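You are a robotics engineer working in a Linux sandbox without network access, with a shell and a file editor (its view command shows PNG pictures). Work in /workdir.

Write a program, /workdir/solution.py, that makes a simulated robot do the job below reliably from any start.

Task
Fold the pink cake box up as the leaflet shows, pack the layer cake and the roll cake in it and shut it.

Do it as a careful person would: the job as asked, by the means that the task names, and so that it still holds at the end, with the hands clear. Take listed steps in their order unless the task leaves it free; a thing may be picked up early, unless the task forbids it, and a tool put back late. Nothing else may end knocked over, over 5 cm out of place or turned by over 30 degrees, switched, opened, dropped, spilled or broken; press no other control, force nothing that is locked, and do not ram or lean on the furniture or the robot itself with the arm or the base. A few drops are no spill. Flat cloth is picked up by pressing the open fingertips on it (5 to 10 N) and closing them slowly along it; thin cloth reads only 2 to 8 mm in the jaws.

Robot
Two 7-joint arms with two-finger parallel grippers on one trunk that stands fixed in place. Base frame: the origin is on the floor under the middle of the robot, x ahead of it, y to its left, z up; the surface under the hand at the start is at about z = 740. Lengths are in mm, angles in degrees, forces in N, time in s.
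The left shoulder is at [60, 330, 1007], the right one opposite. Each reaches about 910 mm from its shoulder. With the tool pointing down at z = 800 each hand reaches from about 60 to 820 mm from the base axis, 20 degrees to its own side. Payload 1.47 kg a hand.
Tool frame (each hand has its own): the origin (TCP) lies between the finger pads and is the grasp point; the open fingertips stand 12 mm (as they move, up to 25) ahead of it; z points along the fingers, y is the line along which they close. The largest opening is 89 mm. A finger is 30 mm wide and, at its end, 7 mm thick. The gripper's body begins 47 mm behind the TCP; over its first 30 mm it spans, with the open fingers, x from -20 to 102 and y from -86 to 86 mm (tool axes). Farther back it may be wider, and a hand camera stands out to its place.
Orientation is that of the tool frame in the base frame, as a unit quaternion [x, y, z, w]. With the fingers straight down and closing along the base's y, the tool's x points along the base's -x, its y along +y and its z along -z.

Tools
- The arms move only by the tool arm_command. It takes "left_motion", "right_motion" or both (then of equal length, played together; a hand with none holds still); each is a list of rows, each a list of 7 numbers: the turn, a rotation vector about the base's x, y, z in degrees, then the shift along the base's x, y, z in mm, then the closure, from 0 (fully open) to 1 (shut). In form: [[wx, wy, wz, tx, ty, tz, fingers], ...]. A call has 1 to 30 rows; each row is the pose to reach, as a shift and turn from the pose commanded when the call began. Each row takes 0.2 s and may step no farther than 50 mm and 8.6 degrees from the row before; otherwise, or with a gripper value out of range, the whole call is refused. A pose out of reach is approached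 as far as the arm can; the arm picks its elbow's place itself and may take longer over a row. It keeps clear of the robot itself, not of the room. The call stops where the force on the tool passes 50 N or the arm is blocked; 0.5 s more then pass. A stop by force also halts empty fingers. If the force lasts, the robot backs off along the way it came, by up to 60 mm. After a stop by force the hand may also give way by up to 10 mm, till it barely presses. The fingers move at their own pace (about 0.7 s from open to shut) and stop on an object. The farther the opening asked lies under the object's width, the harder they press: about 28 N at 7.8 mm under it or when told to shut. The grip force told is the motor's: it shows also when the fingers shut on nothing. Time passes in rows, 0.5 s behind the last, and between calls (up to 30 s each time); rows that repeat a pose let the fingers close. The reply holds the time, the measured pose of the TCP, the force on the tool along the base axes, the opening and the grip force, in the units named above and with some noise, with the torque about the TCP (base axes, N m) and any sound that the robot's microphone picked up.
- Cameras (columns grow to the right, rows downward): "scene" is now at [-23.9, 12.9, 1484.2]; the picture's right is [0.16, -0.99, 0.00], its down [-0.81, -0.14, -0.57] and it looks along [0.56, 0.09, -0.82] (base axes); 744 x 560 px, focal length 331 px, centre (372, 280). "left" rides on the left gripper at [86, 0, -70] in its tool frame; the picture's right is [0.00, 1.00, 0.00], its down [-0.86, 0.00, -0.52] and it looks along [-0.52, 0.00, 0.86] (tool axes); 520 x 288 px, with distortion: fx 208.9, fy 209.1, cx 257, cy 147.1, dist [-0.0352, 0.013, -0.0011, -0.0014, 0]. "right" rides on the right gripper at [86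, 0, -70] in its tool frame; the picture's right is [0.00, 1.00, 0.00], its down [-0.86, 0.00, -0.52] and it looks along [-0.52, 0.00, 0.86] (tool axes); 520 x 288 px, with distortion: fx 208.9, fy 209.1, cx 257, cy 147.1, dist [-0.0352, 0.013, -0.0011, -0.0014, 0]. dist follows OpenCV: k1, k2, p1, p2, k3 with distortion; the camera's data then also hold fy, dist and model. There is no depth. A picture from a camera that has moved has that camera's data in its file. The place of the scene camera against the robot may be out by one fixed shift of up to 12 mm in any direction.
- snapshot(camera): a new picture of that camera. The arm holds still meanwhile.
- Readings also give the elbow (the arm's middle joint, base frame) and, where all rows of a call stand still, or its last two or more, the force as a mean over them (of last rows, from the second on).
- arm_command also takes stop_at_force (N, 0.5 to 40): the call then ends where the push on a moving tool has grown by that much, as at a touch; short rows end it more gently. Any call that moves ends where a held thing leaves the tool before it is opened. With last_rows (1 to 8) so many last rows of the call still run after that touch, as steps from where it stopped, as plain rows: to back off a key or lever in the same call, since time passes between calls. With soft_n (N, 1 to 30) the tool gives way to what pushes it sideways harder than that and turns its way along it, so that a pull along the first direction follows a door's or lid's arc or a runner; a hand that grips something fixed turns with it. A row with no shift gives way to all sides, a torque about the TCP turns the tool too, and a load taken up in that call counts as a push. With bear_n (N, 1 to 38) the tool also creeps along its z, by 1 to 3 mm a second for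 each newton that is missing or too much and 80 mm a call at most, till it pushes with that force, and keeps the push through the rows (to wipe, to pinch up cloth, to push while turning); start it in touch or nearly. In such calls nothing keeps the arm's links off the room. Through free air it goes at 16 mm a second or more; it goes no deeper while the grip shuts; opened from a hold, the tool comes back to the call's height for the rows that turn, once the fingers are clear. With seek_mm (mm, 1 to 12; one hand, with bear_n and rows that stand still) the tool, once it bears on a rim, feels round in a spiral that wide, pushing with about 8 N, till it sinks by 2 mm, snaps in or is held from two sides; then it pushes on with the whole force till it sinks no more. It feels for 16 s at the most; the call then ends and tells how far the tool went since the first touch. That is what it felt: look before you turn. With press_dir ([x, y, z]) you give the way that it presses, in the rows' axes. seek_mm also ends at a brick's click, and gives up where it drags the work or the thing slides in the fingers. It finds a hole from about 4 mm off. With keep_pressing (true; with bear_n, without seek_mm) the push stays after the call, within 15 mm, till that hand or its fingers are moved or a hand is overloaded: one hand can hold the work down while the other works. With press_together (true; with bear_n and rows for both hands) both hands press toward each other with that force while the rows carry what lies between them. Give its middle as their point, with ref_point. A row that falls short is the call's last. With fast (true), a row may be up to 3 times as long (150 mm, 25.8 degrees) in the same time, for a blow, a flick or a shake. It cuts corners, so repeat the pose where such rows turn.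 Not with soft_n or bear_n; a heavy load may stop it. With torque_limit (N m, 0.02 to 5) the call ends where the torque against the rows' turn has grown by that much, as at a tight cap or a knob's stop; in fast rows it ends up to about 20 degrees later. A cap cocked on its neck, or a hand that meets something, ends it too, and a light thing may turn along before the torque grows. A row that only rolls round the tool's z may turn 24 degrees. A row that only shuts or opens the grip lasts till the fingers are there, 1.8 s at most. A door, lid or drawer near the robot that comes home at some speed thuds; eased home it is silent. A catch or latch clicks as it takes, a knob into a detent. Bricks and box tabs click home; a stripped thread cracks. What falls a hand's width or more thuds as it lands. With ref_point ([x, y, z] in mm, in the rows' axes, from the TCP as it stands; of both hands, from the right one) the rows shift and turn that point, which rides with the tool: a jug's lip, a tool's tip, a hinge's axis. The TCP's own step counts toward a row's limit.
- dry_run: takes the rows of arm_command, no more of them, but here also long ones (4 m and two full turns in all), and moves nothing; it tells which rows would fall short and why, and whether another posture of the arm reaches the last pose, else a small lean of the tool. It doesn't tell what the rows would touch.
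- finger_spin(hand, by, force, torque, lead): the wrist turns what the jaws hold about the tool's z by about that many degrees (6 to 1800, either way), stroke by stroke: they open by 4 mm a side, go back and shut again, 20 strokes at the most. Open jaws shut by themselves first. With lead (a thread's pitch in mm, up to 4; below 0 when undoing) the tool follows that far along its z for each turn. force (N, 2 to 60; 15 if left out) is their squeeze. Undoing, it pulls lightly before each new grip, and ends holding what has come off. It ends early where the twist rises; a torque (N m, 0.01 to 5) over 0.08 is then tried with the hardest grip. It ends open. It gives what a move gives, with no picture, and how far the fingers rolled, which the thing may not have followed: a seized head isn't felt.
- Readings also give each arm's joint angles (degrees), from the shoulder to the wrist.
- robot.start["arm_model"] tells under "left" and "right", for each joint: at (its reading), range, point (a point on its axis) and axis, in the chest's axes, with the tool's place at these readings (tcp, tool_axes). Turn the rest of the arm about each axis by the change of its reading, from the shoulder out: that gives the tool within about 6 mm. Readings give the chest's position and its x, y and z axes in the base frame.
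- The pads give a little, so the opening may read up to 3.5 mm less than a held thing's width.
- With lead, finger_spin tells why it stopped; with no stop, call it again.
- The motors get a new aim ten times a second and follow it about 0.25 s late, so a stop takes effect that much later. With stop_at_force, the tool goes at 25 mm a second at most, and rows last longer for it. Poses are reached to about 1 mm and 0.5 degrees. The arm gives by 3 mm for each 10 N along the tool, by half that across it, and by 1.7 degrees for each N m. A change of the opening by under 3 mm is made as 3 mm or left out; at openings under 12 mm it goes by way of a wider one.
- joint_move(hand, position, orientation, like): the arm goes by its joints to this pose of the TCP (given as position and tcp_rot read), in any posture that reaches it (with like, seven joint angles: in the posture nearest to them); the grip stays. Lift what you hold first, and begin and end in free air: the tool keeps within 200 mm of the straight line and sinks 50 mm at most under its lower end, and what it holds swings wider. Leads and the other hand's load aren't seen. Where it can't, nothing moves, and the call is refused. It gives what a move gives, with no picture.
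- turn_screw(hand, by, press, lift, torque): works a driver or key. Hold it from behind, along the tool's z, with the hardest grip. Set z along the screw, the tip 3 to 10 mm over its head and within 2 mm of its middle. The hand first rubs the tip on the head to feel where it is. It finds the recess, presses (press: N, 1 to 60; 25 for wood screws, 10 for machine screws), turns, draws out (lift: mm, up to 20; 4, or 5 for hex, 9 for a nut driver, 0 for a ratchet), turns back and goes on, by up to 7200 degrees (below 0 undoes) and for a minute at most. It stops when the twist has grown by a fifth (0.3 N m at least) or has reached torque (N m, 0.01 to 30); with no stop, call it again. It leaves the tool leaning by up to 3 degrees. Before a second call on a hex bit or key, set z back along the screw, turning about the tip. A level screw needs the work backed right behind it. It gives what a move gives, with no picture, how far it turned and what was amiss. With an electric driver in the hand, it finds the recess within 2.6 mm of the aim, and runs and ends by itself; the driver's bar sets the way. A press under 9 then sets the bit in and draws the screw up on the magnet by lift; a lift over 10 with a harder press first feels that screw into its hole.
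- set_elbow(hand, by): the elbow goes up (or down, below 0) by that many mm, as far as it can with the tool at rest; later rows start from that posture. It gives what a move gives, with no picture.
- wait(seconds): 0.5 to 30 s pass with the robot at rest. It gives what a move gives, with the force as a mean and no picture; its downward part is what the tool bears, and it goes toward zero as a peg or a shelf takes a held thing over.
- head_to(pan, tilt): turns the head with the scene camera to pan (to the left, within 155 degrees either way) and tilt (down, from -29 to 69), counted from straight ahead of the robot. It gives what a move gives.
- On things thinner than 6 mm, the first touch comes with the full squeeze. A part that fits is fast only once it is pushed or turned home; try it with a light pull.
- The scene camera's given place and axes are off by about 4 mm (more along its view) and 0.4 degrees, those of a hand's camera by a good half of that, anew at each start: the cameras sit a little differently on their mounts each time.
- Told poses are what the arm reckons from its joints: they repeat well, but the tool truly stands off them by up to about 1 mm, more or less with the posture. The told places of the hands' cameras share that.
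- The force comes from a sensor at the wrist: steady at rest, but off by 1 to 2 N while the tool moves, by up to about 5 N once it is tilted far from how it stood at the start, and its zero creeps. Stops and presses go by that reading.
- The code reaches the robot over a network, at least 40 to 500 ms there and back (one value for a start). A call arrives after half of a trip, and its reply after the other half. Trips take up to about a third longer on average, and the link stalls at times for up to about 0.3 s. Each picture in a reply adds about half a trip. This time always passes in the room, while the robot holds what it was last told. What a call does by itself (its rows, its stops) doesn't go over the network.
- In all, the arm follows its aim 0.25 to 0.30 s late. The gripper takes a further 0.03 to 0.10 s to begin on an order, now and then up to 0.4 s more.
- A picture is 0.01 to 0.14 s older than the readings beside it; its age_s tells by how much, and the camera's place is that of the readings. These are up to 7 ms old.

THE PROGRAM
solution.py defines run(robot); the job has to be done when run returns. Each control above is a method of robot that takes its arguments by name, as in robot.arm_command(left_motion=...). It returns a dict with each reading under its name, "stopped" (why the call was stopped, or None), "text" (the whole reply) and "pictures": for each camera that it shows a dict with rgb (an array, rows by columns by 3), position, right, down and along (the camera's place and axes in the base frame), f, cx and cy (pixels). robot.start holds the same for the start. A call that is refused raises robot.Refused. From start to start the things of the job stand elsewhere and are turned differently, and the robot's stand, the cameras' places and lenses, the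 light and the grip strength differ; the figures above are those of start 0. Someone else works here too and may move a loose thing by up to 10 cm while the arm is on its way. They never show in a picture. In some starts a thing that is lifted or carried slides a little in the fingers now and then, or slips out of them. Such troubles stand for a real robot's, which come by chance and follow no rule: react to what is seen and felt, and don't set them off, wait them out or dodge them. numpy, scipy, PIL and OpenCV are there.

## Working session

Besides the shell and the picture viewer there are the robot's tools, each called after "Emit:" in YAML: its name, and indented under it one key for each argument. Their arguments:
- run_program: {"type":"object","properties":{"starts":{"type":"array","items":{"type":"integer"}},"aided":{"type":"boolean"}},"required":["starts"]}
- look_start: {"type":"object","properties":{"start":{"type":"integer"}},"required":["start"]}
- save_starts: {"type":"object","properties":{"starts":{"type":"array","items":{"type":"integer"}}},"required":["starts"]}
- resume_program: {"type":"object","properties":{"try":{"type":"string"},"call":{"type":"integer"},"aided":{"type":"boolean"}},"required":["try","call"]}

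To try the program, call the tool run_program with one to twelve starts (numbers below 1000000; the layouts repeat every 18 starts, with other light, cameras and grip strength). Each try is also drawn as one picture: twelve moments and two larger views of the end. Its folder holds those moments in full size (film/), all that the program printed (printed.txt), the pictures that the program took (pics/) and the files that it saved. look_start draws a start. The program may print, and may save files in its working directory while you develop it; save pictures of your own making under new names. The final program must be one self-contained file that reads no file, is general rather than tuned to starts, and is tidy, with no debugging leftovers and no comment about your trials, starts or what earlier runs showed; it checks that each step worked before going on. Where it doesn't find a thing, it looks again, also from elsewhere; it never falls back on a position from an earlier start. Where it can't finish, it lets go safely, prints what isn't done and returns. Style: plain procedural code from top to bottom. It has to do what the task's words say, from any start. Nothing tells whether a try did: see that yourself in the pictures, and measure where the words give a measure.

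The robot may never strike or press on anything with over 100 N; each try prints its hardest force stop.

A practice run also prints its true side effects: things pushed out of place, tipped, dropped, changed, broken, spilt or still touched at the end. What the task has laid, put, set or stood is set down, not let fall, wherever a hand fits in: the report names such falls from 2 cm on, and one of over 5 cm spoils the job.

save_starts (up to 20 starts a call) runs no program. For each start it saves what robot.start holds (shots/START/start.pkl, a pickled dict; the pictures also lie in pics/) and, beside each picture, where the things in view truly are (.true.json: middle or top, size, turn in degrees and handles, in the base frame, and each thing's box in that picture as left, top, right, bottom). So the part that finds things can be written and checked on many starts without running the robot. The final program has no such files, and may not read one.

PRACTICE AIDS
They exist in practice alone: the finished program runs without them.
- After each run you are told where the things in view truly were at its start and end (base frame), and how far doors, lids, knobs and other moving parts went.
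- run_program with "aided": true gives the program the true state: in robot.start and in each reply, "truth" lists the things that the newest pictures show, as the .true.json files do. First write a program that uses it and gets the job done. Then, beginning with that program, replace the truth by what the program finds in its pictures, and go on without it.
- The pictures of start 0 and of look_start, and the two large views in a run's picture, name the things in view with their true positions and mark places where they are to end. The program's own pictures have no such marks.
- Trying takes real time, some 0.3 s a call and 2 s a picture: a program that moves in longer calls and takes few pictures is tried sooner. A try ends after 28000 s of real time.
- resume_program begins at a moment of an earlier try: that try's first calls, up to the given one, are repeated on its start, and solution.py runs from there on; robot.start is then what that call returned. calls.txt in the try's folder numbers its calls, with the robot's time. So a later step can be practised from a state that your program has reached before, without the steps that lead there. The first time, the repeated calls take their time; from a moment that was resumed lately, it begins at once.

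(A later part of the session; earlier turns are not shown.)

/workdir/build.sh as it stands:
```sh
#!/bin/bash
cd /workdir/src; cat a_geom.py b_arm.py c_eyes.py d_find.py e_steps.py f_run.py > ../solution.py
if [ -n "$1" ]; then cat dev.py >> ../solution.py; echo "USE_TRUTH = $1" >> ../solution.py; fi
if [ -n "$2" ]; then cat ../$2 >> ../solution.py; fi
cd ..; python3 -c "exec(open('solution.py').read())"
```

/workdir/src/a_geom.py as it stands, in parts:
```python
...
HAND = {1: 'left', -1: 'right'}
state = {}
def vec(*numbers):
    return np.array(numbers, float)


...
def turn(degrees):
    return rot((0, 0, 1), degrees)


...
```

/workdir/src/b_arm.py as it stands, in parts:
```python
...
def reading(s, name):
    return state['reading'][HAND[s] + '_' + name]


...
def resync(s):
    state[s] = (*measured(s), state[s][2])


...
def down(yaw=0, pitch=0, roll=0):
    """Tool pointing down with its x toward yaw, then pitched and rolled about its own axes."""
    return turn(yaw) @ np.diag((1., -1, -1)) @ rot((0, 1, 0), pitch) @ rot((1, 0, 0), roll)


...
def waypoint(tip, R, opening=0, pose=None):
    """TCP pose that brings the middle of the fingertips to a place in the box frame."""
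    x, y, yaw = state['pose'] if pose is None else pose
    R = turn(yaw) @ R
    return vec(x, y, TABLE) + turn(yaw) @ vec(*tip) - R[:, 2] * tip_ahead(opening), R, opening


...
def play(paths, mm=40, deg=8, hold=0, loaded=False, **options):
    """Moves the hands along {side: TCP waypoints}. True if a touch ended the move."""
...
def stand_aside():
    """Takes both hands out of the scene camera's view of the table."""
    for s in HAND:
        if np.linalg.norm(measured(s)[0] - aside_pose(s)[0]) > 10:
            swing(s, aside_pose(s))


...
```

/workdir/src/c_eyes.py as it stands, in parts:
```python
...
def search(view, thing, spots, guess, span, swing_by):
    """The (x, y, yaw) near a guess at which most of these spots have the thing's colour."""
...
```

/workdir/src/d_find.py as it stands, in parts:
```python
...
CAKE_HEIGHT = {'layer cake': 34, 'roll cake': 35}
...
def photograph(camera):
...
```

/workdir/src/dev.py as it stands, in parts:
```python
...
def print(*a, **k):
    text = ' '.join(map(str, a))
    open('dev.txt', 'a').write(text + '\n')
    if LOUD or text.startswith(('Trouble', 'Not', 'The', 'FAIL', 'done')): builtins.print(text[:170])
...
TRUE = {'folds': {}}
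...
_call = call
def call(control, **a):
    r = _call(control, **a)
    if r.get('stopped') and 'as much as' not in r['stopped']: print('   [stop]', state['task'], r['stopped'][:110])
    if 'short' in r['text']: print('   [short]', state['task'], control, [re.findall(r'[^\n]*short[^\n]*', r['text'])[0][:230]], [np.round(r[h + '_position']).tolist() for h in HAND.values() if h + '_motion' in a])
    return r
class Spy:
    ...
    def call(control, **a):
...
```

```bash
cd /workdir && cat src/c_eyes.py src/d_find.py
```

```text
# ---------------------------------------------------------------- seeing

FINE = 3
WOOD = vec(0.26, -0.36)


def wood_hue(hues):
    wood = WOOD
    for _ in range(4):
        alike = hues[np.linalg.norm(hues - wood, axis=2) < 0.17]
        wood = np.median(alike, axis=0) if len(alike) > 400 else wood
    return wood


def develop(picture, woods):
    """A picture freed of distortion, with how much each pixel looks like each thing (-1 to 1).

    The table's hue in all pictures of this camera so far (woods) tells its colour cast.
    """
    K = vec((picture['f'], 0, picture['cx']), (0, picture.get('fy', picture['f']), picture['cy']), (0, 0, 1))
    rgb = cv2.undistort(picture['rgb'], K, vec(*picture.get('dist', (0, 0, 0, 0, 0))))
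    light = np.log(cv2.GaussianBlur(rgb.astype(np.float32), (0, 0), 0.8) + 4)
    hues = light[..., ::2] - light[..., 1:2]
    woods.append(wood_hue(hues[::3, ::3]))
    red, blue = np.moveaxis(np.float32(hues + WOOD - np.median(woods, axis=0)), 2, 0)
    lit = (light[..., 0] - 3.8) / 0.3
    likeness = {
        'card': [(blue + 0.13) / 0.2, (red + 0.6 * blue - 0.12) / 0.1, (0.55 - red + blue) / 0.2, (0.68 - red) / 0.15, lit],
        'wood': [(red - blue - 0.24) / 0.12, lit + 1],
        'layer cake': [(red + blue - 0.78) / 0.25, (blue - 0.04) / 0.1],
        'roll cake': [(-red - 0.6 * blue - 0.24) / 0.12, (-0.25 - blue) / 0.15]}
    view = {name: np.clip(np.min(tests, axis=0), -1, 1) for name, tests in likeness.items()}
    for name in CAKE_HEIGHT:
        # A cake tells neither for nor against the box, nor glare for or against a cake.
        view['card'] = np.maximum(view['card'], np.minimum(view[name], 0))
        view[name] = np.maximum(view[name], np.clip((light[..., 1] - 4.85) / 0.2, -1, 0))
    view.update(K=K, eye=vec(*picture['position']), axes=np.column_stack([picture['right'], picture['down'], picture['along']]))
    return view


def project(view, points):
    local = (points - view['eye']) @ view['axes']
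    return (local[..., :2] / np.maximum(local[..., 2:], 10)) @ view['K'][:2, :2] + view['K'][:2, 2]


def sample(view, thing, points):
    pixels = project(view, points).astype(np.float32)
    return cv2.remap(view[thing], pixels[..., 0], pixels[..., 1], cv2.INTER_LINEAR, borderValue=0)


def cover_counter(view, thing, faces):
    """A function that sums the likeness under the silhouette of faces near the given ones."""
    pixels = project(view, np.vstack(faces))
    size = view[thing].shape[::-1]
    low = np.clip(pixels.min(0) - 45, 0, np.subtract(size, 2)).astype(int)
    high = np.clip(pixels.max(0) + 45, low + 2, size).astype(int)
    patch = cv2.resize(view[thing][low[1]:high[1], low[0]:high[0]], None, fx=FINE, fy=FINE)
    ends = np.cumsum([len(face) for face in faces])[:-1]

    def cover(faces):
        corners = (project(view, np.vstack(faces)) - low + 0.5) * FINE - 0.5
        mask = np.zeros(patch.shape, np.uint8)
        for outline in np.split(np.int32(np.round(np.clip(corners, -2e4, 2e4) * 16)), ends):
            cv2.fillPoly(mask, [outline], 1, shift=4)
        count = cv2.countNonZero(mask)
        return cv2.mean(patch, mask)[0] * count / FINE ** 2, count / FINE ** 2
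    return cover


def climb(worth, start, steps, halvings=5):
    """Pattern search for the highest worth, along single and paired directions."""
    best, top = vec(*start), worth(vec(*start))
    single = np.diag(vec(*steps))
    paired = [single[i] + s * single[j] for i in range(min(3, len(best))) for j in range(i + 1, len(best)) for s in (1, -1)]
    for scale in 0.5 ** np.arange(halvings + 1):
        for sweep in range(12):
            before = top
            for direction in list(single) + (paired if sweep else []):
                for sign in (scale, -scale):
                    while (value := worth(best + sign * direction)) > top:
                        best, top = best + sign * direction, value
            if sweep and top - before < 0.5:
                break
    return best


def fit(view, thing, shape, start, steps, pull=0):
    """Fits shape(numbers) to the view; also tells the likeness under its silhouette, summed and as a mean."""
    cover = cover_counter(view, thing, shape(vec(*start)))
    best = climb(lambda numbers: cover(shape(numbers))[0] - np.sum(pull * np.abs(numbers - start)), start, steps)
    worth, pixels = cover(shape(best))
    return best, worth, worth / max(pixels, 1)


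def search(view, thing, spots, guess, span, swing_by):
    """The (x, y, yaw) near a guess at which most of these spots have the thing's colour."""
    shifts = np.mgrid[-span[0]:span[0] + 1:8, -span[1]:span[1] + 1:8, 0:1].reshape(3, -1).T + vec(*guess[:2], 0)
    found = []
    for yaw in guess[2] + np.arange(-swing_by, swing_by + 1, 6):
        worth = sample(view, thing, shifts[:, None] + spots @ turn(yaw).T).sum(1)
        found.append((worth.max(), *shifts[worth.argmax(), :2], yaw))
    return vec(*max(found)[1:])


# ---------------------------------------------------------------- finding things

CAKE_HEIGHT = {'layer cake': 34, 'roll cake': 35}
CAKE_SIZE, BOARD_SIZE, BOARD_HEIGHT = vec(140, 42), vec(180, 100), 12
WELL_SEEN = 0.2


def photograph(camera):
    view = develop(state['robot'].snapshot(camera=camera)['pictures'][camera], state['woods'].setdefault(camera, []))
    if camera == 'scene':
        correct(view, state['correction'])
    else:
        for thing in ('card', 'wood'):
            view[thing][165:, 225:295] = view[thing][225:, 190:330] = view[thing][250:] = 0
    return view


def correct(view, correction):
    view['eye'], view['axes'] = view['eye'] + correction[:3], turn(correction[3]) @ view['axes']
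    return view


def card_spots(folds):
    return np.vstack([face + k * (face.mean(0) - face) for face in box_faces((0, 0, 0), folds) for k in (0.15, 0.5)])


def box_in(view, expected, span=120, swing_by=30):
    """The box's pose and folds in a view, and how well it fills its silhouette.

    The named folds are tried both as expected and as they were before; the latter must fit clearly better to win.
    """
    names = list(expected)

    def folds(angles):
        return {**state['folds'], **dict(zip(names, angles))}

    def best_fit(angles):
        poses = [search(view, 'card', card_spots(folds(angles)), state['pose'], (span, span), swing_by), state['pose']]
        return max((fit(view, 'card', lambda numbers: box_faces(numbers[:3], folds(numbers[3:])), np.r_[pose, angles],
                        [6, 6, 2] + [16] * len(names), vec(0, 0, 0, *[0.2] * len(names))) for pose in poses),
                   key=lambda result: result[1])
    found = best_fit(list(expected.values()))
    before = best_fit([state['folds'].get(name, 0) for name in names]) if names else found
    numbers, _, filled = before if before[1] > found[1] + 60 else found
    return numbers[:3], folds(numbers[3:]), filled


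def look(expected=(), span=120, swing_by=30):
    """Updates the box's pose, and the folds that are expected to have changed."""
    for _ in range(2):
        pose, folds, filled = box_in(photograph('scene'), dict(expected), span, swing_by)
        if filled > WELL_SEEN:
            state['pose'], state['folds'] = pose, folds
            return
        stand_aside()
        span, swing_by = 280, 90
    raise RuntimeError('the box is not to be seen')


def table_edge(view, near):
    """The x of the table's front edge, where the wood ends."""
    xs, ys = np.arange(180, near[0] - 40), near[1] + np.arange(-280, 280, 4)
    points = np.stack(np.broadcast_arrays(xs[:, None], ys, TABLE), -1)
    wood = np.where(sample(view, 'card', points) > -0.5, 0, sample(view, 'wood', points))
    return xs[np.argmin(np.cumsum(wood.sum(1)))] + 3


def survey():
    """Measures the flat blank and the table's edge with a hand camera, and corrects the scene camera by it.

    Two views from opposite sides cancel the errors of the hand camera's mount.
    """
    s, poses, edges = 1 if state['pose'][1] > 40 else -1, [], []
    above = (*state['pose'][:2], 0)
    for way in (1, -1):
        play({s: [waypoint((30, 0, 240), down(), 0, above), waypoint((30, way * 15, 240), down(90 * way, 6), 0, above)]}, hold=2)
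        view = photograph(HAND[s])
        poses.append(box_in(view, {})[0])
        edges.append(table_edge(view, poses[-1]))
    park(s)
    if np.linalg.norm(poses[0] - poses[1]) > 20:
        raise RuntimeError('the two views of the blank disagree')
    # Glare can hide the wood near the edge, which only ever makes the edge seem farther.
    state['pose'], state['edge'] = np.mean(poses, 0), min(np.mean(edges), min(edges) + 4)
    state['correction'] = np.zeros(4)
    view, faces = photograph('scene'), box_faces(state['pose'], {})
    cover = cover_counter(view, 'card', faces)

    def worth(c):
        return cover([(face - view['eye'] - c[:3]) @ turn(c[3]) + view['eye'] for face in faces])[0] - 0.2 * abs(c[2])
    state['correction'] = climb(worth, np.zeros(4), (4, 4, 4, 0.3))


def cake_faces(name, place):
    """The coloured faces of a cake at (x, y, height of its underside, yaw)."""
    if name == 'layer cake':
        half, section = 67, vec((-19.5, 31), (-19.5, 34), (19.5, 34), (19.5, 31))
    else:
        half, section = 69, vec(*[(21 * c, 17.5 + 17.5 * n) for c, n in map(cos_sin, range(0, 360, 30))])
    ends = [np.c_[np.full(len(section), end), section] @ turn(place[3]).T + place[:3] for end in (-half, half)]
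    return ends + [vec(ends[0][i - 1], ends[0][i], ends[1][i], ends[1][i - 1]) for i in range(len(section))]


def cake_in(view, name, guess, span, rise=0):
    """Where the view shows the cake near the guess, or None. With rise, its height is fitted too."""
    spots = np.mgrid[-60:61:20, -12:13:12, 0:1].reshape(3, -1).T + vec(0, 0, guess[2] + CAKE_HEIGHT[name] - 3)
    x, y, yaw = search(view, name, spots, guess[[0, 1, 3]], span, 90)
    place, _, filled = fit(view, name, lambda p: cake_faces(name, p), (x, y, guess[2], yaw), (4, 4, rise, 3))
    return place if filled > WELL_SEEN else None


def find_cake(name):
    """Looks over the whole table with the scene camera, then with the hands' cameras."""
    stand_aside()
    guess = vec(600, 0, TABLE + BOARD_HEIGHT, 0)
    place = cake_in(photograph('scene'), name, guess, (350, 650))
    for s in HAND:
        if place is None:
            play({s: [(vec(520, s * 400, 1080), down(0, 25), 0)]}, hold=2)
            place = cake_in(photograph(HAND[s]), name, guess, (350, 650))
    if place is None:
        raise RuntimeError('the %s is not to be seen' % name)
    return place


def gap(points, place, size):
    """Least distance from the points to a rectangle at (x, y, height, yaw); below 0 inside it."""
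    out = np.abs((points[:, :2] - place[:2]) @ turn(place[3])[:2, :2]) - size / 2
    return np.min(np.linalg.norm(np.maximum(out, 0), axis=1) + np.minimum(out.max(1), 0))


def area(u_from, u_to, v_from, v_to):
    return np.mgrid[u_from:u_to:30j, v_from:v_to:50j].reshape(2, -1).T


BLANK = np.vstack([np.linspace(panel[3][i - 1], panel[3][i], 12) for panel in PANELS.values() for i in range(len(panel[3]))])


def placed(points, pose):
    return points @ turn(pose[2])[:2, :2].T + pose[:2]


def in_box_frame(point):
    return (point[:2] - state['pose'][:2]) @ turn(state['pose'][2])[:2, :2]


def room(pose, card=BLANK, hands=BLANK):
    """How far the card keeps from the boards, and the hands' low reach from the cakes on them."""
    return min(min(gap(placed(card, pose), board, BOARD_SIZE), gap(placed(hands, pose), board, CAKE_SIZE))
               for board in state['boards'].values())


def roomy_pose(xs, y, leeway, card=BLANK, hands=BLANK):
    """A square pose with room to work in, at the farthest of these x and as near to y as can be."""
    return max((vec(x, y + aside, 0) for x in xs for aside in range(-leeway, leeway + 1, 6)),
               key=lambda pose: min(room(pose, card, hands), 22) + 0.03 * pose[0] - 0.1 * abs(pose[1] - y))
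```

```bash
cd /workdir && cat src/f_run.py src/dev.py; cat xg0.py xg.py; cat rs.py
```

```text
# ---------------------------------------------------------------- the job

def attempt(what, step, arguments, done, expected=(), tries=3):
    """Does a step, looks at the box and does the step again until done() holds."""
    state['task'] = what
    for _ in range(tries):
        try:
            step(*arguments)
            park(*HAND)
        except (RuntimeError, state['robot'].Refused) as trouble:
            print('Trouble while trying to %s: %s' % (what, trouble))
            retreat()
        look(expected)
        if done():
            return
    raise RuntimeError('it did not work in %d tries' % tries)


def folded(name, least, most=180):
    return least <= state['folds'].get(name, 0) <= most


def near(pose, mm, degrees):
    return bool(np.all(np.abs(state['pose'] - pose) <= (*np.broadcast_to(mm, 2), degrees)))


def juts_out():
    return 17 < overhang(lifting_place()) < max(32, state['edge'] - 215)


def ears_folded(s):
    """Seen from the robot an ear lies before other card, so the hand's camera checks from the side."""
    names = HAND[s] + ' front ear', HAND[s] + ' back ear'
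    state['folds'][names[0]] = 0
    state['folds'][names[0]] = box_in(photograph(HAND[s]), {names[0]: 92}, 16, 0)[1][names[0]]
    return all(folded(name, 70, 125) for name in names)


def lay_out():
    """Finds everything, frees the blank and drags it until its front wall overhangs the table."""
    call('head_to', pan=0, tilt=57)
    stand_aside()
    look(span=280, swing_by=90)
    attempt('measure the blank', survey, (), lambda: 'edge' in state)
    state['boards'] = {name: find_cake(name) for name in CAKE_HEIGHT}
    for name in CAKE_HEIGHT:
        def clear():
            return gap(placed(BLANK, state['pose']), state['boards'][name], BOARD_SIZE) > -4
        if not clear():
            attempt('push the board off the blank', uncover, (name,), clear)
    if not juts_out():
        attempt('drag the blank to the edge', drag, (), juts_out, tries=10)


def fold_box():
    attempt('raise the front wall', raise_front, (), lambda: folded('front', 60, 110), {'front': 83})
    pose = roomy_pose([state['edge'] + 2], 0, 90, hands=area(232, 365, 0, 262))
    attempt('lift the lid', lift_lid, (pose,), lambda: folded('back', 22), {'back': 34, 'lid': 0})
    pose = roomy_pose(np.maximum(state['edge'] + 72, np.arange(360, 421, 10)), 0, 12, area(-65, 65, -216, 216),
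                      np.vstack([area(-124, 120, -312, 312), area(-92, 72, -396, 396), area(232, 300, 50, 200)]))
    attempt('move the box off the edge', move_box, (pose,), lambda: near(pose, 20, 5), {'back': 34})
    attempt('raise the back wall', raise_back, (), lambda: folded('back', 72, 100), {'back': 81, 'lid': 0})
    for s, side in HAND.items():
        ears = {side + ' front ear': 92, side + ' back ear': 90}
        attempt('fold the %s ears' % side, fold_ears, (s,), lambda: ears_folded(s),
                {**ears, 'back': 75, 'front': 68})
    attempt('straighten the front wall', move_box, (pose,), lambda: near(pose, 20, 5), {'front': 87, 'back': 75})
    for s, side in HAND.items():
        wall = {side + ' outer': 90, side + ' top': 90, side + ' inner': 90, side + ' front ear': 90, side + ' back ear': 90}
        attempt('fold the %s wall' % side, fold_side, (s,),
                lambda: s in state['walled'] and folded(side + ' outer', 80), {**wall, 'back': 89})
    pose = roomy_pose([max(state['edge'] + 115, 450)], 0, 60, area(-65, 80, -140, 140), area(-130, 120, -200, 200))
    attempt('move the box back', move_box, (pose,), lambda: near(pose, 20, 5), {'back': 89})
    attempt('fold the tuck flap', fold_tuck, (), lambda: folded('tuck', 30), {'tuck': 49, 'back': 87, 'lid': 0})
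    for s, side in HAND.items():
        attempt('fold the %s wing' % side, fold_wing, (s,), lambda: folded(side + ' wing', 87),
                {side + ' wing': 90, 'back': 84, 'lid': -2})


def packed(name, least_u, most_u):
    """Whether the cake lies across the box, with its middle within these bounds."""
    x, y, yaw = state['pose']
    seen = cake_in(photograph('scene'), name, vec(x, y, TABLE + 2, yaw + 90), (64, 40))
    if seen is None:
        return False
    state['packed'][name] = seen
    u, v = in_box_frame(seen)
    return least_u < u < most_u and abs(v) < 26 and abs((seen[3] - yaw) % 180 - 90) < 20


def lid_shut():
    """Seen from above a lid that stands ajar looks shut, so a hand's camera checks from the side."""
    path(1, [((-22, 230, 50), lean(0, 0, 55))], hold=2)
    view = photograph('left')
    park(1)

    def folds(lid):
        return {**state['folds'], 'lid': lid, 'tuck': np.interp(lid, (62, 72), (55, 90))}
    fits = [fit(view, 'card', lambda numbers: box_faces(numbers[:3], folds(numbers[3])), (*state['pose'], lid),
                (4, 4, 1, 6), vec(2, 2, 2, 0.5)) for lid in (90, 75, 50, 20)]
    numbers, _, filled = max(fits, key=lambda found: found[1])
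    state['folds'] = folds(numbers[3])
    look()
    return filled > WELL_SEEN and folded('lid', 85)


def pack_and_shut():
    for s, name, direction, distance in state['pushes'][::-1]:
        if distance > 25:
            attempt('push the board back', push_board, (s, name, -direction, distance), lambda: True)
    attempt('pack the layer cake', pack, ('layer cake', -10), lambda: packed('layer cake', -45, 52), tries=5)
    attempt('push the layer cake back', push_cake_back, ('layer cake',), lambda: packed('layer cake', 34, 52))
    attempt('pack the roll cake', pack, ('roll cake', -19), lambda: packed('roll cake', -45, 5), tries=5)
    attempt('shut the lid', shut_lid, (), lid_shut, {'lid': 85, 'tuck': 90, 'back': 90}, tries=5)


def run(robot):
    state.clear()
    state.update(robot=robot, reading=robot.start, task='find the things', pose=vec(480, 0, 0), folds={},
                 correction=np.zeros(4), pushes=[], walled=set(), woods={}, packed={})
    for s in HAND:
        state[s] = (*measured(s), 89)
    try:
        lay_out()
        fold_box()
        pack_and_shut()
        print('The box is folded, packed and shut.')
    except (RuntimeError, robot.Refused) as trouble:
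        print('Not done: could not %s (%s); the steps after it are left undone.' % (state['task'], trouble))
        retreat()


# ---- practice overlay
import json, pickle, builtins, time
np.set_printoptions(precision=1, suppress=True, linewidth=200)
LOG = []
def print(*a, **k):
    text = ' '.join(map(str, a))
    open('dev.txt', 'a').write(text + '\n')
    if LOUD or text.startswith(('Trouble', 'Not', 'The', 'FAIL', 'done')): builtins.print(text[:170])
LOUD = False
NAMES = {'front wall': 'front', 'back wall': 'back', 'lid': 'lid', 'tuck flap': 'tuck'}
for _s in ('left', 'right'):
    NAMES.update({_s + ' ' + a: _s + ' ' + b for a, b in (('front ear', 'front ear'), ('back ear', 'back ear'), ('lid wing', 'wing'), ('outer wall', 'outer'), ('wall top', 'top'), ('inner wall', 'inner'))})
TRUE = {'folds': {}}
def short(k): return ''.join(w[0] for w in k.split()).upper() if ' ' in k else k
_call = call
def call(control, **a):
    r = _call(control, **a)
    if r.get('stopped') and 'as much as' not in r['stopped']: print('   [stop]', state['task'], r['stopped'][:110])
    if 'short' in r['text']: print('   [short]', state['task'], control, [re.findall(r'[^\n]*short[^\n]*', r['text'])[0][:230]], [np.round(r[h + '_position']).tolist() for h in HAND.values() if h + '_motion' in a])
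    return r
class Spy:
    def __init__(self, robot): self.robot = robot
    def __getattr__(self, k): return getattr(self.robot, k)
    def snapshot(self, **a):
        r = self.robot.snapshot(**a)
        t = r.get('truth') or []
        t = t.get('things', t) if isinstance(t, dict) else t
        T = {x['name'].replace('pink cake box ', ''): x for x in t}
        TRUE['folds'] = {NAMES[k]: v['now'] for k, v in T.items() if k in NAMES}
        if 'pink cake box' in T:
            b = T['pink cake box']; TRUE['pose'] = vec(*b['centre'][:2], (b['yaw'] + 270) % 360 - 180); TRUE['tilt'] = b['tilt']
        for k in CAKE_HEIGHT:
            if k in T: TRUE[k] = vec(*T[k]['centre'][:2], T[k]['foot_top_z'][0], T[k]['yaw'])
        LOG.append(pickle.loads(pickle.dumps(dict(task=state['task'], camera=a['camera'], true=TRUE, time=state['reading']['time_s'], state={k: v for k, v in state.items() if k not in ('robot', 'reading')}))))
        pickle.dump(LOG, open('log.pkl', 'wb'))
        return r
_run = run
def run(robot): _run(Spy(robot))
_look = look
def look(expected=(), **k):
    _look(expected, **k)
    LOG[-1]['expected'] = dict(expected); LOG[-1]['after'] = dict(pose=state['pose'].copy(), folds=dict(state['folds'])); pickle.dump(LOG, open('log.pkl', 'wb'))
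    if 'pose' in TRUE:
        print('%4d' % state['reading']['time_s'], state['task'][:18], TRUE['pose'], 'err', state['pose'] - TRUE['pose'], ' '.join('%s=%.0f/%.0f' % (short(n), TRUE['folds'].get(n, np.nan), state['folds'][n]) for n in dict(expected)))
        if USE_TRUTH and 'edge' in state: state['pose'] = TRUE['pose'].copy(); state['folds'].update({**dict(expected), **TRUE['folds']})
    else: print('%4d' % state['reading']['time_s'], state['task'][:18], state['pose'], ' '.join('%s=%.0f' % (short(n), state['folds'][n]) for n in dict(expected)))
_survey = survey
def survey():
    _survey(); print('     survey', state['pose'] - TRUE.get('pose', 0), 'edge %.1f' % state['edge'], 'corr', state['correction'])
_cake_in = cake_in
def cake_in(view, name, *a):
    p = _cake_in(view, name, *a)
    if name in TRUE:
        e = None if p is None else p - TRUE[name]
        if e is not None: e[3] = (e[3] + 90) % 180 - 90
        print('     ', LOG[-1]['camera'], name[:5], TRUE[name], 'err', e)
    return p
_ears = ears_folded
def ears_folded(s):
    ok = _ears(s); print('      front ear by hand %.0f' % state['folds'][HAND[s] + ' front ear']); return ok

_grasp = grasp
def grasp(s, name, place):
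    f = reading(s, 'gripper_force'); _grasp(s, name, place); print('      grip %.1f at %.1f/%.1f tips %.1f (shut %.0f)' % (reading(s, 'gripper_force'), reading(s, 'gripper_width'), state[s][2], tips_height(s), f))

def resume(robot, run_name, time_s, openings=(0, 0)):
    L = pickle.load(open('/workdir/runs/%s/log.pkl' % run_name, 'rb'))
    l = [l for l in L if l['time'] <= time_s + 0.5][-1]
    state.clear(); state.update(l['state']); state.update(robot=Spy(robot), reading=robot.start)
    for s, o in zip(HAND, openings): state[s] = (*measured(s), o)
def trace(pictures=()):
    global call
    inner = call
    def call(control, **a):
        r = inner(control, **a); out = '%5.1f %s' % (r['time_s'], control[:3])
        for s, h in HAND.items():
            p, R = measured(s); B = turn(state['pose'][2]); w = r[h + '_gripper_width']
            tip = (p + R[:, 2] * tip_ahead(w) - (*state['pose'][:2], TABLE)) @ B
            if h + '_motion' in a or control != 'arm_command':
                e = ''
                if h + '_motion' in a:
                    m = a[h + '_motion'][-1]; e = 'e%s r%.1f' % ((p - state[s][0] - m[3:6]).round(1), np.degrees(np.linalg.norm(rotation_between(Rotation.from_rotvec(np.radians(m[:3])).as_matrix() @ state[s][1], R))))
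                out += ' | %s %s w%.1f %s q%s' % (h[0], tip.round(), w, e, np.round(r[h + '_joint angles']).astype(int).tolist())
            out += ' F%s%s' % (h[0], np.round(r[h + '_force']).astype(int).tolist())
        t = r.get('truth') or []; t = t.get('things', t) if isinstance(t, dict) else t
        print(out, ' '.join('%s=%.0f' % (short(NAMES[x['name'][14:]]), x['now']) for x in t if x['name'][14:] in NAMES and NAMES[x['name'][14:]] in pictures))
        return r
def angles(names=None):
    t = state['reading'].get('truth') or []; t = t.get('things', t) if isinstance(t, dict) else t
    d = {NAMES[x['name'][14:]]: x['now'] for x in t if x['name'][14:] in NAMES}
    b = [x for x in t if x['name'] == 'pink cake box']
    return ' '.join('%s=%.0f' % (short(k), d[k]) for k in sorted(d) if names is None or k in names) + (' box%s t%s' % (b[0]['centre'], b[0]['tilt']) if b else '')
def step(s, pose, names=None, **k):
    path(s, [pose], **k); p, R = measured(s)
    print(np.round(pose[0][1:]), 'o%.0f/%.1f' % (pose[2] if len(pose) > 2 else 0, reading(s, 'gripper_width')), 'e', (p - state[s][0])[1:], 'F', np.round(reading(s, 'force')), angles(names))

def say(w, s=1, names=None):
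    print('      ', w, 'w %.1f' % reading(s, 'gripper_width'), np.round(reading(s, 'force')), angles(names or [HAND[s] + k for k in (' top', ' inner', ' back ear', ' front ear', ' outer')] + ['front']))
_ls = lid_shut
def lid_shut():
    ok = _ls(); t = LOG[-2]['true']['folds']; print('   side view: lid %.1f' % state['folds']['lid'], ok, 'true', t.get('lid'), t.get('tuck'), t.get('front')); return ok
def cake_truth(name):
    t = state['reading'].get('truth') or []; t = t.get('things', t) if isinstance(t, dict) else t
    return next((x for x in t if x['name'] == name), None)
def lay_out(): call('head_to', pan=0, tilt=57); stand_aside()
def fold_box(): pass
def raw(s, rows, **k):
    r = _call('arm_command', **{HAND[s] + '_motion': [[0, 0, 0, 0, 0, z, 1 - o / 89] for o, z in rows]}, **k)
    return 'S' * bool(r['stopped'])
def at_cake(s, name, depth):
    photograph('scene'); T = TRUE[name].copy()
    def goal(above, along=0):
        yaw = s * ((s * T[3] + 135) % 180 - 135)
        return waypoint(vec(*T[:2], 12 + CAKE_HEIGHT[name] + above) + turn(yaw) @ vec(along, 0, 0), down(yaw), 40, (0, 0, 0))[:2]
    play({s: [(*goal(60), 64)]}, hold=2); photograph(HAND[s]); play({s: [(*goal(-depth), 64)]}, mm=25)
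    return goal
def wf(s): return '%.1f/%.1f' % (reading(s, 'gripper_width'), reading(s, 'gripper_force'))
def cake_truth(name):
    t = state['reading'].get('truth') or []; t = t.get('things', t) if isinstance(t, dict) else t
    return next((x for x in t if x['name'] == name), None)
def lay_out(): call('head_to', pan=0, tilt=57); stand_aside()
def fold_box(): pass
def raw(s, rows, **k):
    r = _call('arm_command', **{HAND[s] + '_motion': [[0, 0, 0, 0, 0, z, 1 - o / 89] for o, z in rows]}, **k)
    return 'S' * bool(r['stopped'])
def at_cake(s, name, depth):
    photograph('scene'); T = TRUE[name].copy()
    def goal(above, along=0):
        yaw = s * ((s * T[3] + 135) % 180 - 135)
        return waypoint(vec(*T[:2], 12 + CAKE_HEIGHT[name] + above) + turn(yaw) @ vec(along, 0, 0), down(yaw), 40, (0, 0, 0))[:2]
    play({s: [(*goal(60), 64)]}, hold=2); photograph(HAND[s]); play({s: [(*goal(-depth), 64)]}, mm=25)
    return goal
def wf(s): return '%.1f/%.1f' % (reading(s, 'gripper_width'), reading(s, 'gripper_force'))
def pack_and_shut():
  for s, name, depth, w in ((1, 'layer cake', 25, 36.5), (-1, 'roll cake', 22, 35.3)):
    goal = at_cake(s, name, depth)
    for o, n in ((89, 1), (83, 1), (77, 1), (71, 1), (65, 1), (59, 1), (53, 1), (47, 1), (65, 2), (59, 2), (53, 2), (47, 2), (59, 3), (47, 3)):
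        out = '%s o%d n%d' % (name[0], o, n)
        for k in range(3):
            play({s: [(*goal(-depth), o)]}, hold=4)
            out += ' | ' + raw(s, [(w, 0.6 * (i + 1)) for i in range(n)]) + wf(s)
            call('wait', seconds=1); out += ' ' + wf(s); resync(s)
        print(out)
    play({s: [(*goal(-depth), 56)]}, hold=3); play({s: [(*goal(60), 56)]})
"""rs.py RUN 'first task' ['task to stop at'] [extra.py]: builds solution.py to resume a run at a task"""
import sys, pickle, os
run, first = sys.argv[1:3]; last = sys.argv[3] if len(sys.argv) > 3 else ''
L = pickle.load(open(f'runs/{run}/log.pkl', 'rb'))
k = next((i for i, l in enumerate(L) if l['task'] == first), len(L)) - 1
t = L[k]['time']
calls = [l.split() for l in open(f'runs/{run}/calls.txt') if l[0].isdigit() or l.strip()[:1].isdigit()]
n = next(int(c[0]) for c in calls if c[3] == 'snapshot' and float(c[1]) >= t - 0.05)
open('tmp/resume.py', 'w').write(f'''
_attempt = attempt
class Enough(Exception): pass
def attempt(what, *a, **k):
    if what == {first!r}: SKIP.clear()
    if what == {last!r}: raise Enough
    if not SKIP: _attempt(what, *a, **k)
SKIP = [1]; LOUD = True
def run(robot):
    L = pickle.load(open('/workdir/runs/{run}/log.pkl', 'rb'))[:{k + 1}]; LOG.extend(L)
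    state.clear(); state.update(L[-1]['state']); state.update(robot=Spy(robot), reading=robot.start)
    state.setdefault('woods', {{}}); state.setdefault('packed', {{}})
    if 'after' in L[-1]: state.update(L[-1]['after'])
    else: state['pose'] = L[-1]['true']['pose']; state['folds'].update(L[-1].get('expected', {{}}))
    if 'push the layer' in {first!r}: packed('layer cake', 0, 0)
    try:
        fold_box(); pack_and_shut(); print('done')
    except Enough: pass
    except RuntimeError as e: print('FAILED', state['task'], e); retreat()
''' + (open(sys.argv[4]).read() if len(sys.argv) > 4 else ''))
os.system('./build.sh False tmp/resume.py'); print('call', n, 't', t, 'after', L[k]['task'])
```

```bash
cd /workdir && ls runs | tail -30; for r in runs/085* runs/084*; do echo == $r; cat $r/dev.txt | cut -c1-170; done
```

```text
075_start2
076_start0
076_start1
076_start2
076_start4
076_start5
076_start8
077_start8
078_start8
079_start8
080_start8
081_start8
082_start8
083_start0
083_start10
083_start11
083_start12
083_start13
083_start14
083_start15
083_start16
083_start3
083_start6
083_start7
083_start9
084_start11
084_start4
084_start6
085_start4
085_start7
== runs/085_start4
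l o89 n1 | S37.1/0.9 36.7/0.5 | 36.7/0.9 36.7/0.5 | 36.4/1.2 36.4/1.0
l o83 n1 | 33.7/15.5 36.4/1.0 | 36.4/1.0 36.4/0.7 | 36.4/0.6 36.4/1.2
l o77 n1 | 36.4/0.6 36.4/0.3 | S36.4/0.4 36.4/0.1 | 36.7/0.4 36.7/0.9
l o71 n1 | 34.7/1.2 34.7/1.4 | 36.0/0.6 36.4/0.5 | 36.4/0.9 36.4/0.7
l o65 n1 | S36.4/0.1 36.7/0.2 | 35.4/2.2 34.7/1.8 | 36.4/0.7 36.4/0.6
l o59 n1 | 36.4/1.0 36.4/0.3 | 36.7/0.7 36.7/0.4 | 35.4/2.3 35.4/1.4
l o53 n1 | 36.4/0.3 36.4/0.2 | 36.7/1.0 36.4/0.8 | 35.4/1.4 34.7/1.4
l o47 n1 | 36.0/0.4 36.0/0.6 | 36.7/1.2 36.4/0.3 | 36.7/1.0 36.7/0.6
l o65 n2 | 34.7/1.3 34.7/1.1 | 36.0/0.9 36.4/0.9 | 36.4/1.2 36.4/0.5
l o59 n2 | 36.4/0.3 36.7/0.2 | 34.7/1.6 35.4/1.6 | 36.4/0.5 36.4/0.5
l o53 n2 | 36.4/1.1 36.4/0.5 | 36.7/0.3 36.7/1.3 | 34.7/1.3 34.7/1.5
l o47 n2 | 35.4/0.9 35.4/1.7 | 36.4/0.7 36.4/0.7 | 36.4/0.8 36.4/0.5
l o59 n3 | 35.4/1.2 35.4/1.8 | 36.4/1.4 36.4/0.4 | 36.7/0.9 36.4/0.5
l o47 n3 | S36.4/0.1 36.4/0.5 | 36.7/0.7 36.4/0.2 | 36.7/0.6 36.7/0.6
r o89 n1 | 36.0/3.0 36.4/3.2 | 36.0/3.2 36.0/3.6 | 36.4/3.3 36.4/3.4
r o83 n1 | 35.7/3.7 35.7/3.7 | S37.1/0.0 35.4/2.4 | 34.7/2.2 34.7/2.3
r o77 n1 | 35.7/2.0 35.7/2.1 | 36.0/1.3 36.0/1.8 | 34.3/8.9 35.7/1.2
r o71 n1 | 34.7/2.0 34.7/1.6 | 34.3/2.0 34.7/1.7 | S36.0/2.1 35.7/1.1
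r o65 n1 | 35.4/1.5 35.4/1.6 | 35.7/1.2 35.7/1.1 | 34.3/2.5 34.3/2.1
r o59 n1 | 35.4/2.0 34.7/1.2 | 35.7/1.2 35.7/1.8 | 34.7/2.8 34.3/1.9
r o53 n1 | 35.4/1.7 35.4/1.4 | 35.7/1.6 35.7/1.1 | 35.4/1.4 35.4/1.0
r o47 n1 | 35.7/1.8 35.7/1.5 | 34.7/1.7 34.7/1.9 | 35.4/1.6 35.4/0.7
r o65 n2 | 35.7/1.5 35.7/1.0 | 35.4/1.4 35.4/1.5 | 35.7/1.3 35.7/0.9
r o59 n2 | 35.4/1.7 35.4/1.4 | 35.7/1.0 35.7/0.9 | S35.7/1.1 35.4/1.2
r o53 n2 | S36.0/1.5 35.7/1.3 | 34.7/1.5 34.7/0.8 | 35.4/1.5 35.4/1.5
r o47 n2 | 35.7/0.9 35.7/1.2 | 34.3/1.6 34.3/1.7 | 35.4/0.8 35.4/1.3
r o59 n3 | 35.7/1.5 35.7/0.7 | 34.7/0.9 34.7/0.8 | 35.4/0.9 35.4/1.3
r o47 n3 | 35.7/1.3 35.7/1.2 | 34.7/1.8 34.7/1.4 | 34.7/1.8 34.7/1.6
The box is folded, packed and shut.
== runs/085_start7
l o89 n1 | 36.5/3.3 36.5/3.1 | 36.5/3.7 36.5/3.4 | 36.5/2.9 36.5/2.7
l o83 n1 | 37.2/3.2 37.2/3.1 | 37.7/2.0 37.7/2.8 | 36.5/4.3 36.5/3.5
l o77 n1 | 37.2/2.8 37.7/3.2 | 37.7/3.0 37.7/3.3 | 37.7/2.6 37.7/3.0
l o71 n1 | 37.7/3.1 37.7/3.4 | S37.9/5.4 36.7/2.3 | 36.0/3.3 36.0/2.7
l o65 n1 | 36.7/3.0 36.7/2.3 | 36.5/2.5 36.5/2.9 | 37.2/2.5 37.2/2.2
l o59 n1 | 37.2/2.6 37.2/3.0 | 37.2/2.3 37.2/2.1 | 36.7/2.4 37.2/2.9
l o53 n1 | 36.7/2.6 36.7/2.6 | 36.5/3.0 36.5/2.6 | 36.7/2.7 36.7/2.2
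l o47 n1 | 36.7/2.5 36.7/2.1 | 36.7/2.7 36.7/2.5 | 36.7/2.7 36.7/2.1
l o65 n2 | 36.5/2.2 36.5/2.6 | 37.2/2.6 37.2/2.7 | 36.7/2.1 36.7/2.3
l o59 n2 | 36.7/2.8 36.7/2.3 | 36.5/3.5 36.5/2.3 | 37.2/1.8 37.2/2.1
l o53 n2 | 36.7/2.1 36.7/2.0 | 36.0/2.7 36.0/2.3 | 36.7/2.0 36.7/1.7
l o47 n2 | 36.0/2.8 36.0/3.2 | 36.7/2.5 37.2/3.2 | 36.7/2.7 36.7/1.9
l o59 n3 | 36.0/2.7 36.0/2.8 | 36.7/1.9 36.7/2.3 | 36.5/2.3 36.5/1.8
l o47 n3 | 37.2/1.6 37.2/1.6 | 36.7/1.9 36.7/2.0 | 36.5/2.1 36.5/2.5
r o89 n1 | 36.0/3.2 36.5/3.1 | 36.5/2.8 36.5/2.6 | 36.0/3.3 36.5/2.9
r o83 n1 | S36.7/4.9 35.5/2.0 | 36.0/1.1 36.0/2.4 | 36.0/2.0 36.0/2.1
r o77 n1 | 35.5/1.4 35.5/2.2 | 35.5/1.9 35.5/2.0 | 35.3/2.3 35.3/2.3
r o71 n1 | 36.0/2.4 36.0/1.7 | 35.5/2.2 35.5/1.7 | S36.7/5.1 35.3/2.5
r o65 n1 | 35.5/1.7 35.5/2.0 | S36.0/0.6 35.5/1.5 | 34.8/2.1 34.8/2.0
r o59 n1 | 34.3/10.8 35.5/0.4 | 34.3/2.7 34.1/1.7 | 35.3/0.6 35.3/1.0
r o53 n1 | 35.5/1.7 35.5/0.7 | 34.3/2.3 34.1/1.4 | 35.3/1.2 35.3/0.4
r o47 n1 | 35.5/0.5 35.5/1.3 | 34.3/1.8 34.3/1.5 | 35.5/0.9 35.5/1.2
r o65 n2 | S35.5/0.5 35.5/0.8 | S35.5/0.8 35.5/0.3 | 35.5/0.4 35.5/0.1
r o59 n2 | S35.5/0.7 35.5/0.3 | 34.1/1.7 34.1/1.4 | S35.5/0.6 35.5/1.1
r o53 n2 | S36.0/2.7 35.3/0.5 | 35.5/0.5 35.5/0.8 | 33.6/1.9 33.6/2.0
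r o47 n2 | S35.5/0.0 36.0/0.3 | 35.3/0.6 35.3/0.4 | 35.3/0.3 35.3/0.9
r o59 n3 | 35.5/0.7 35.5/0.4 | 33.6/1.2 33.6/0.8 | 34.1/1.1 34.1/0.9
r o47 n3 | 35.3/0.4 35.3/0.3 | 35.3/0.3 35.3/0.7 | 35.5/0.2 35.5/0.2
The box is folded, packed and shut.
== runs/084_start11
== runs/084_start4
== runs/084_start6cat: runs/084_start11/dev.txt: No such file or directory
cat: runs/084_start4/dev.txt: No such file or directory
cat: runs/084_start6/dev.txt: No such file or directory
```

```bash
cd /workdir && ls runs/085_start7; sed -n 1,60p runs/085_start7/calls.txt | cut -c1-260; cat runs/085_start7/printed.txt | tail -20 | cut -c1-200
```

```text
calls.txt
dev.txt
film
film.png
log.pkl
pics
printed.txt
solution.py
1 1.1 s head_to
2 5.0 s joint_move
3 9.0 s joint_move
4 9.0 s snapshot
5 12.3 s arm_command
6 12.4 s snapshot
7 13.8 s arm_command
8 15.6 s arm_command
9 17.2 s arm_command
10 18.8 s wait
11 20.3 s arm_command
12 21.9 s arm_command
13 23.5 s wait
14 25.1 s arm_command
15 26.7 s arm_command
16 28.2 s wait
17 29.8 s arm_command
18 31.0 s arm_command
19 32.6 s wait
20 34.1 s arm_command
21 35.3 s arm_command
22 36.9 s wait
23 38.5 s arm_command
24 39.7 s arm_command
25 41.2 s wait
26 42.8 s arm_command
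27 44.0 s arm_command
28 45.6 s wait
29 47.2 s arm_command
30 48.4 s arm_command
31 49.9 s wait
32 51.5 s arm_command
33 52.9 s arm_command
34 54.4 s wait
35 56.0 s arm_command
36 57.2 s arm_command
37 58.8 s wait
38 60.4 s arm_command
39 62.3 s arm_command
40 63.8 s wait
41 65.4 s arm_command
42 66.8 s arm_command
43 68.4 s wait
44 70.0 s arm_command
45 71.1 s arm_command
46 72.7 s wait
47 74.3 s arm_command
48 75.7 s arm_command
49 77.2 s wait
50 78.8 s arm_command
51 80.0 s arm_command
52 81.6 s wait
53 83.2 s arm_command
54 84.4 s arm_command
55 85.9 s wait
56 87.5 s arm_command
57 88.5 s arm_command
58 90.0 s wait
59 91.6 s arm_command
60 92.6 s arm_command
The box is folded, packed and shut.
```

```bash
cd /workdir && grep -h "grip \|stop\]" runs/083_start*/dev.txt runs/076_start*/dev.txt | grep -i "grip\|pack" | cut -c1-170
```

```text
   [stop] pack the layer cake stopped in row 5 (left hand): the held thing left the tool; the commanded pose is now the measured one
      grip 3.1 at 34.0/33.3 tips 22.2 (shut 22)
      grip 2.9 at 36.5/36.0 tips 24.9 (shut 18)
      grip 2.9 at 36.4/35.3 tips 21.0 (shut 18)
   [stop] pack the roll cake stopped in row 5 (right hand): the held thing left the tool; the commanded pose is now the measured one
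      grip 2.3 at 34.3/34.0 tips 25.0 (shut 22)
   [stop] pack the roll cake stopped in row 5 (right hand): the held thing left the tool; the commanded pose is now the measured one
   [stop] pack the layer cake stopped in row 5 (left hand): the held thing left the tool; the commanded pose is now the measured one
      grip 3.1 at 32.8/33.3 tips 20.9 (shut 18)
      grip 2.6 at 36.7/36.0 tips 25.3 (shut 20)
   [stop] pack the roll cake stopped in row 10 (right hand): the held thing left the tool; the commanded pose is now the measured one
      grip 6.7 at 34.3/35.3 tips 20.8 (shut 23)
   [stop] pack the roll cake stopped in row 5 (right hand): the held thing left the tool; the commanded pose is now the measured one
      grip 3.0 at 34.3/36.0 tips 25.8 (shut 23)
   [stop] pack the roll cake stopped in row 1 (right hand): the held thing left the tool; the commanded pose is now the measured one
      grip 3.7 at 36.4/35.3 tips 21.5 (shut 23)
      grip 3.1 at 36.0/36.0 tips 25.7 (shut 20)
      grip 2.7 at 36.4/35.3 tips 21.3 (shut 16)
      grip 2.7 at 36.4/36.0 tips 25.1 (shut 17)
      grip 3.3 at 36.4/35.3 tips 20.9 (shut 23)
      grip 3.4 at 36.0/36.0 tips 25.1 (shut 23)
      grip 3.2 at 36.4/35.3 tips 20.7 (shut 20)
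      grip 2.6 at 37.3/36.0 tips 25.6 (shut 19)
      grip 5.1 at 34.7/35.3 tips 21.2 (shut 21)
   [stop] pack the roll cake stopped in row 5 (right hand): the held thing left the tool; the commanded pose is now the measured one
      grip 3.5 at 32.3/34.0 tips 25.4 (shut 22)
      grip 4.2 at 36.7/35.3 tips 21.5 (shut 22)
      grip 3.7 at 35.5/34.0 tips 25.2 (shut 18)
      grip 3.2 at 36.8/35.3 tips 21.1 (shut 19)
   [stop] pack the roll cake stopped in row 5 (right hand): the held thing left the tool; the commanded pose is now the measured one
      grip 3.3 at 34.4/34.0 tips 25.8 (shut 20)
      grip 2.5 at 36.5/35.3 tips 22.7 (shut 22)
      grip 2.1 at 37.1/36.0 tips 25.2 (shut 23)
      grip 3.4 at 36.5/35.3 tips 21.2 (shut 20)
      grip 2.6 at 36.9/36.0 tips 25.2 (shut 23)
      grip 3.7 at 36.0/35.3 tips 20.9 (shut 20)
      grip 2.6 at 36.7/36.0 tips 24.7 (shut 20)
      grip 3.3 at 36.4/35.3 tips 21.1 (shut 21)
      grip 2.2 at 37.2/36.0 tips 25.5 (shut 22)
      grip 3.0 at 36.7/35.3 tips 21.1 (shut 18)
      grip 2.0 at 37.1/36.0 tips 25.3 (shut 21)
```

```bash
cd /workdir && cat > xg0.py <<'E'
def lay_out(): call('head_to', pan=0, tilt=57); stand_aside()
def fold_box(): pass
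def raw(s, rows, **k):
    r = _call('arm_command', **{HAND[s] + '_motion': [[0, 0, 0, 0, 0, z, 1 - o / 89] for o, z in rows]}, **k)
    return 'S%s ' % re.search(r'row (\d+)', r['stopped']).group(1) if r['stopped'] else ''
def at_cake(s, name, depth):
    photograph('scene'); T = TRUE[name].copy()
    def goal(above, along=0):
        yaw = s * ((s * T[3] + 135) % 180 - 135)
        return waypoint(vec(*T[:2], 12 + CAKE_HEIGHT[name] + above) + turn(yaw) @ vec(along, 0, 0), down(yaw), 40, (0, 0, 0))[:2]
    play({s: [(*goal(60), 64)]}, hold=2)
    return goal
def wf(s): return '%.1f/%.1f' % (reading(s, 'gripper_width'), reading(s, 'gripper_force'))
E
cat xg0.py > xg.py; cat >> xg.py <<'E'
def pack_and_shut():
  for s, name, depth, w in ((1, 'layer cake', 25, 35.5), (-1, 'roll cake', 22, 35.5)):
    goal = at_cake(s, name, depth)
    out = 'air'
    for k in range(14):
        raw(s, [(47, 0)]); t = state['reading']['time_s']; raw(s, [(w, 0)]); out += ' %s(%.1f)' % (wf(s), state['reading']['time_s'] - t)
    print(out); resync(s)
    play({s: [(*goal(60), 64)]}); play({s: [(*goal(-depth), 64)]}, mm=25)
    for k in range(6):
        out = name[0]
        for j in range(4):
            play({s: [(*goal(-depth), 47)]}, hold=2); t = state['reading']['time_s']
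            out += ' | ' + raw(s, [(w, -0.5)] * 15) + wf(s) + '(%.1f) ' % (state['reading']['time_s'] - t)
            out += raw(s, [(w, 0.5)] * 15) + wf(s); resync(s)
        print(out)
    play({s: [(*goal(-depth), 56)]}, hold=3); play({s: [(*goal(60), 56)]})
E
./build.sh False xg.py
```

```text
(no output)
```

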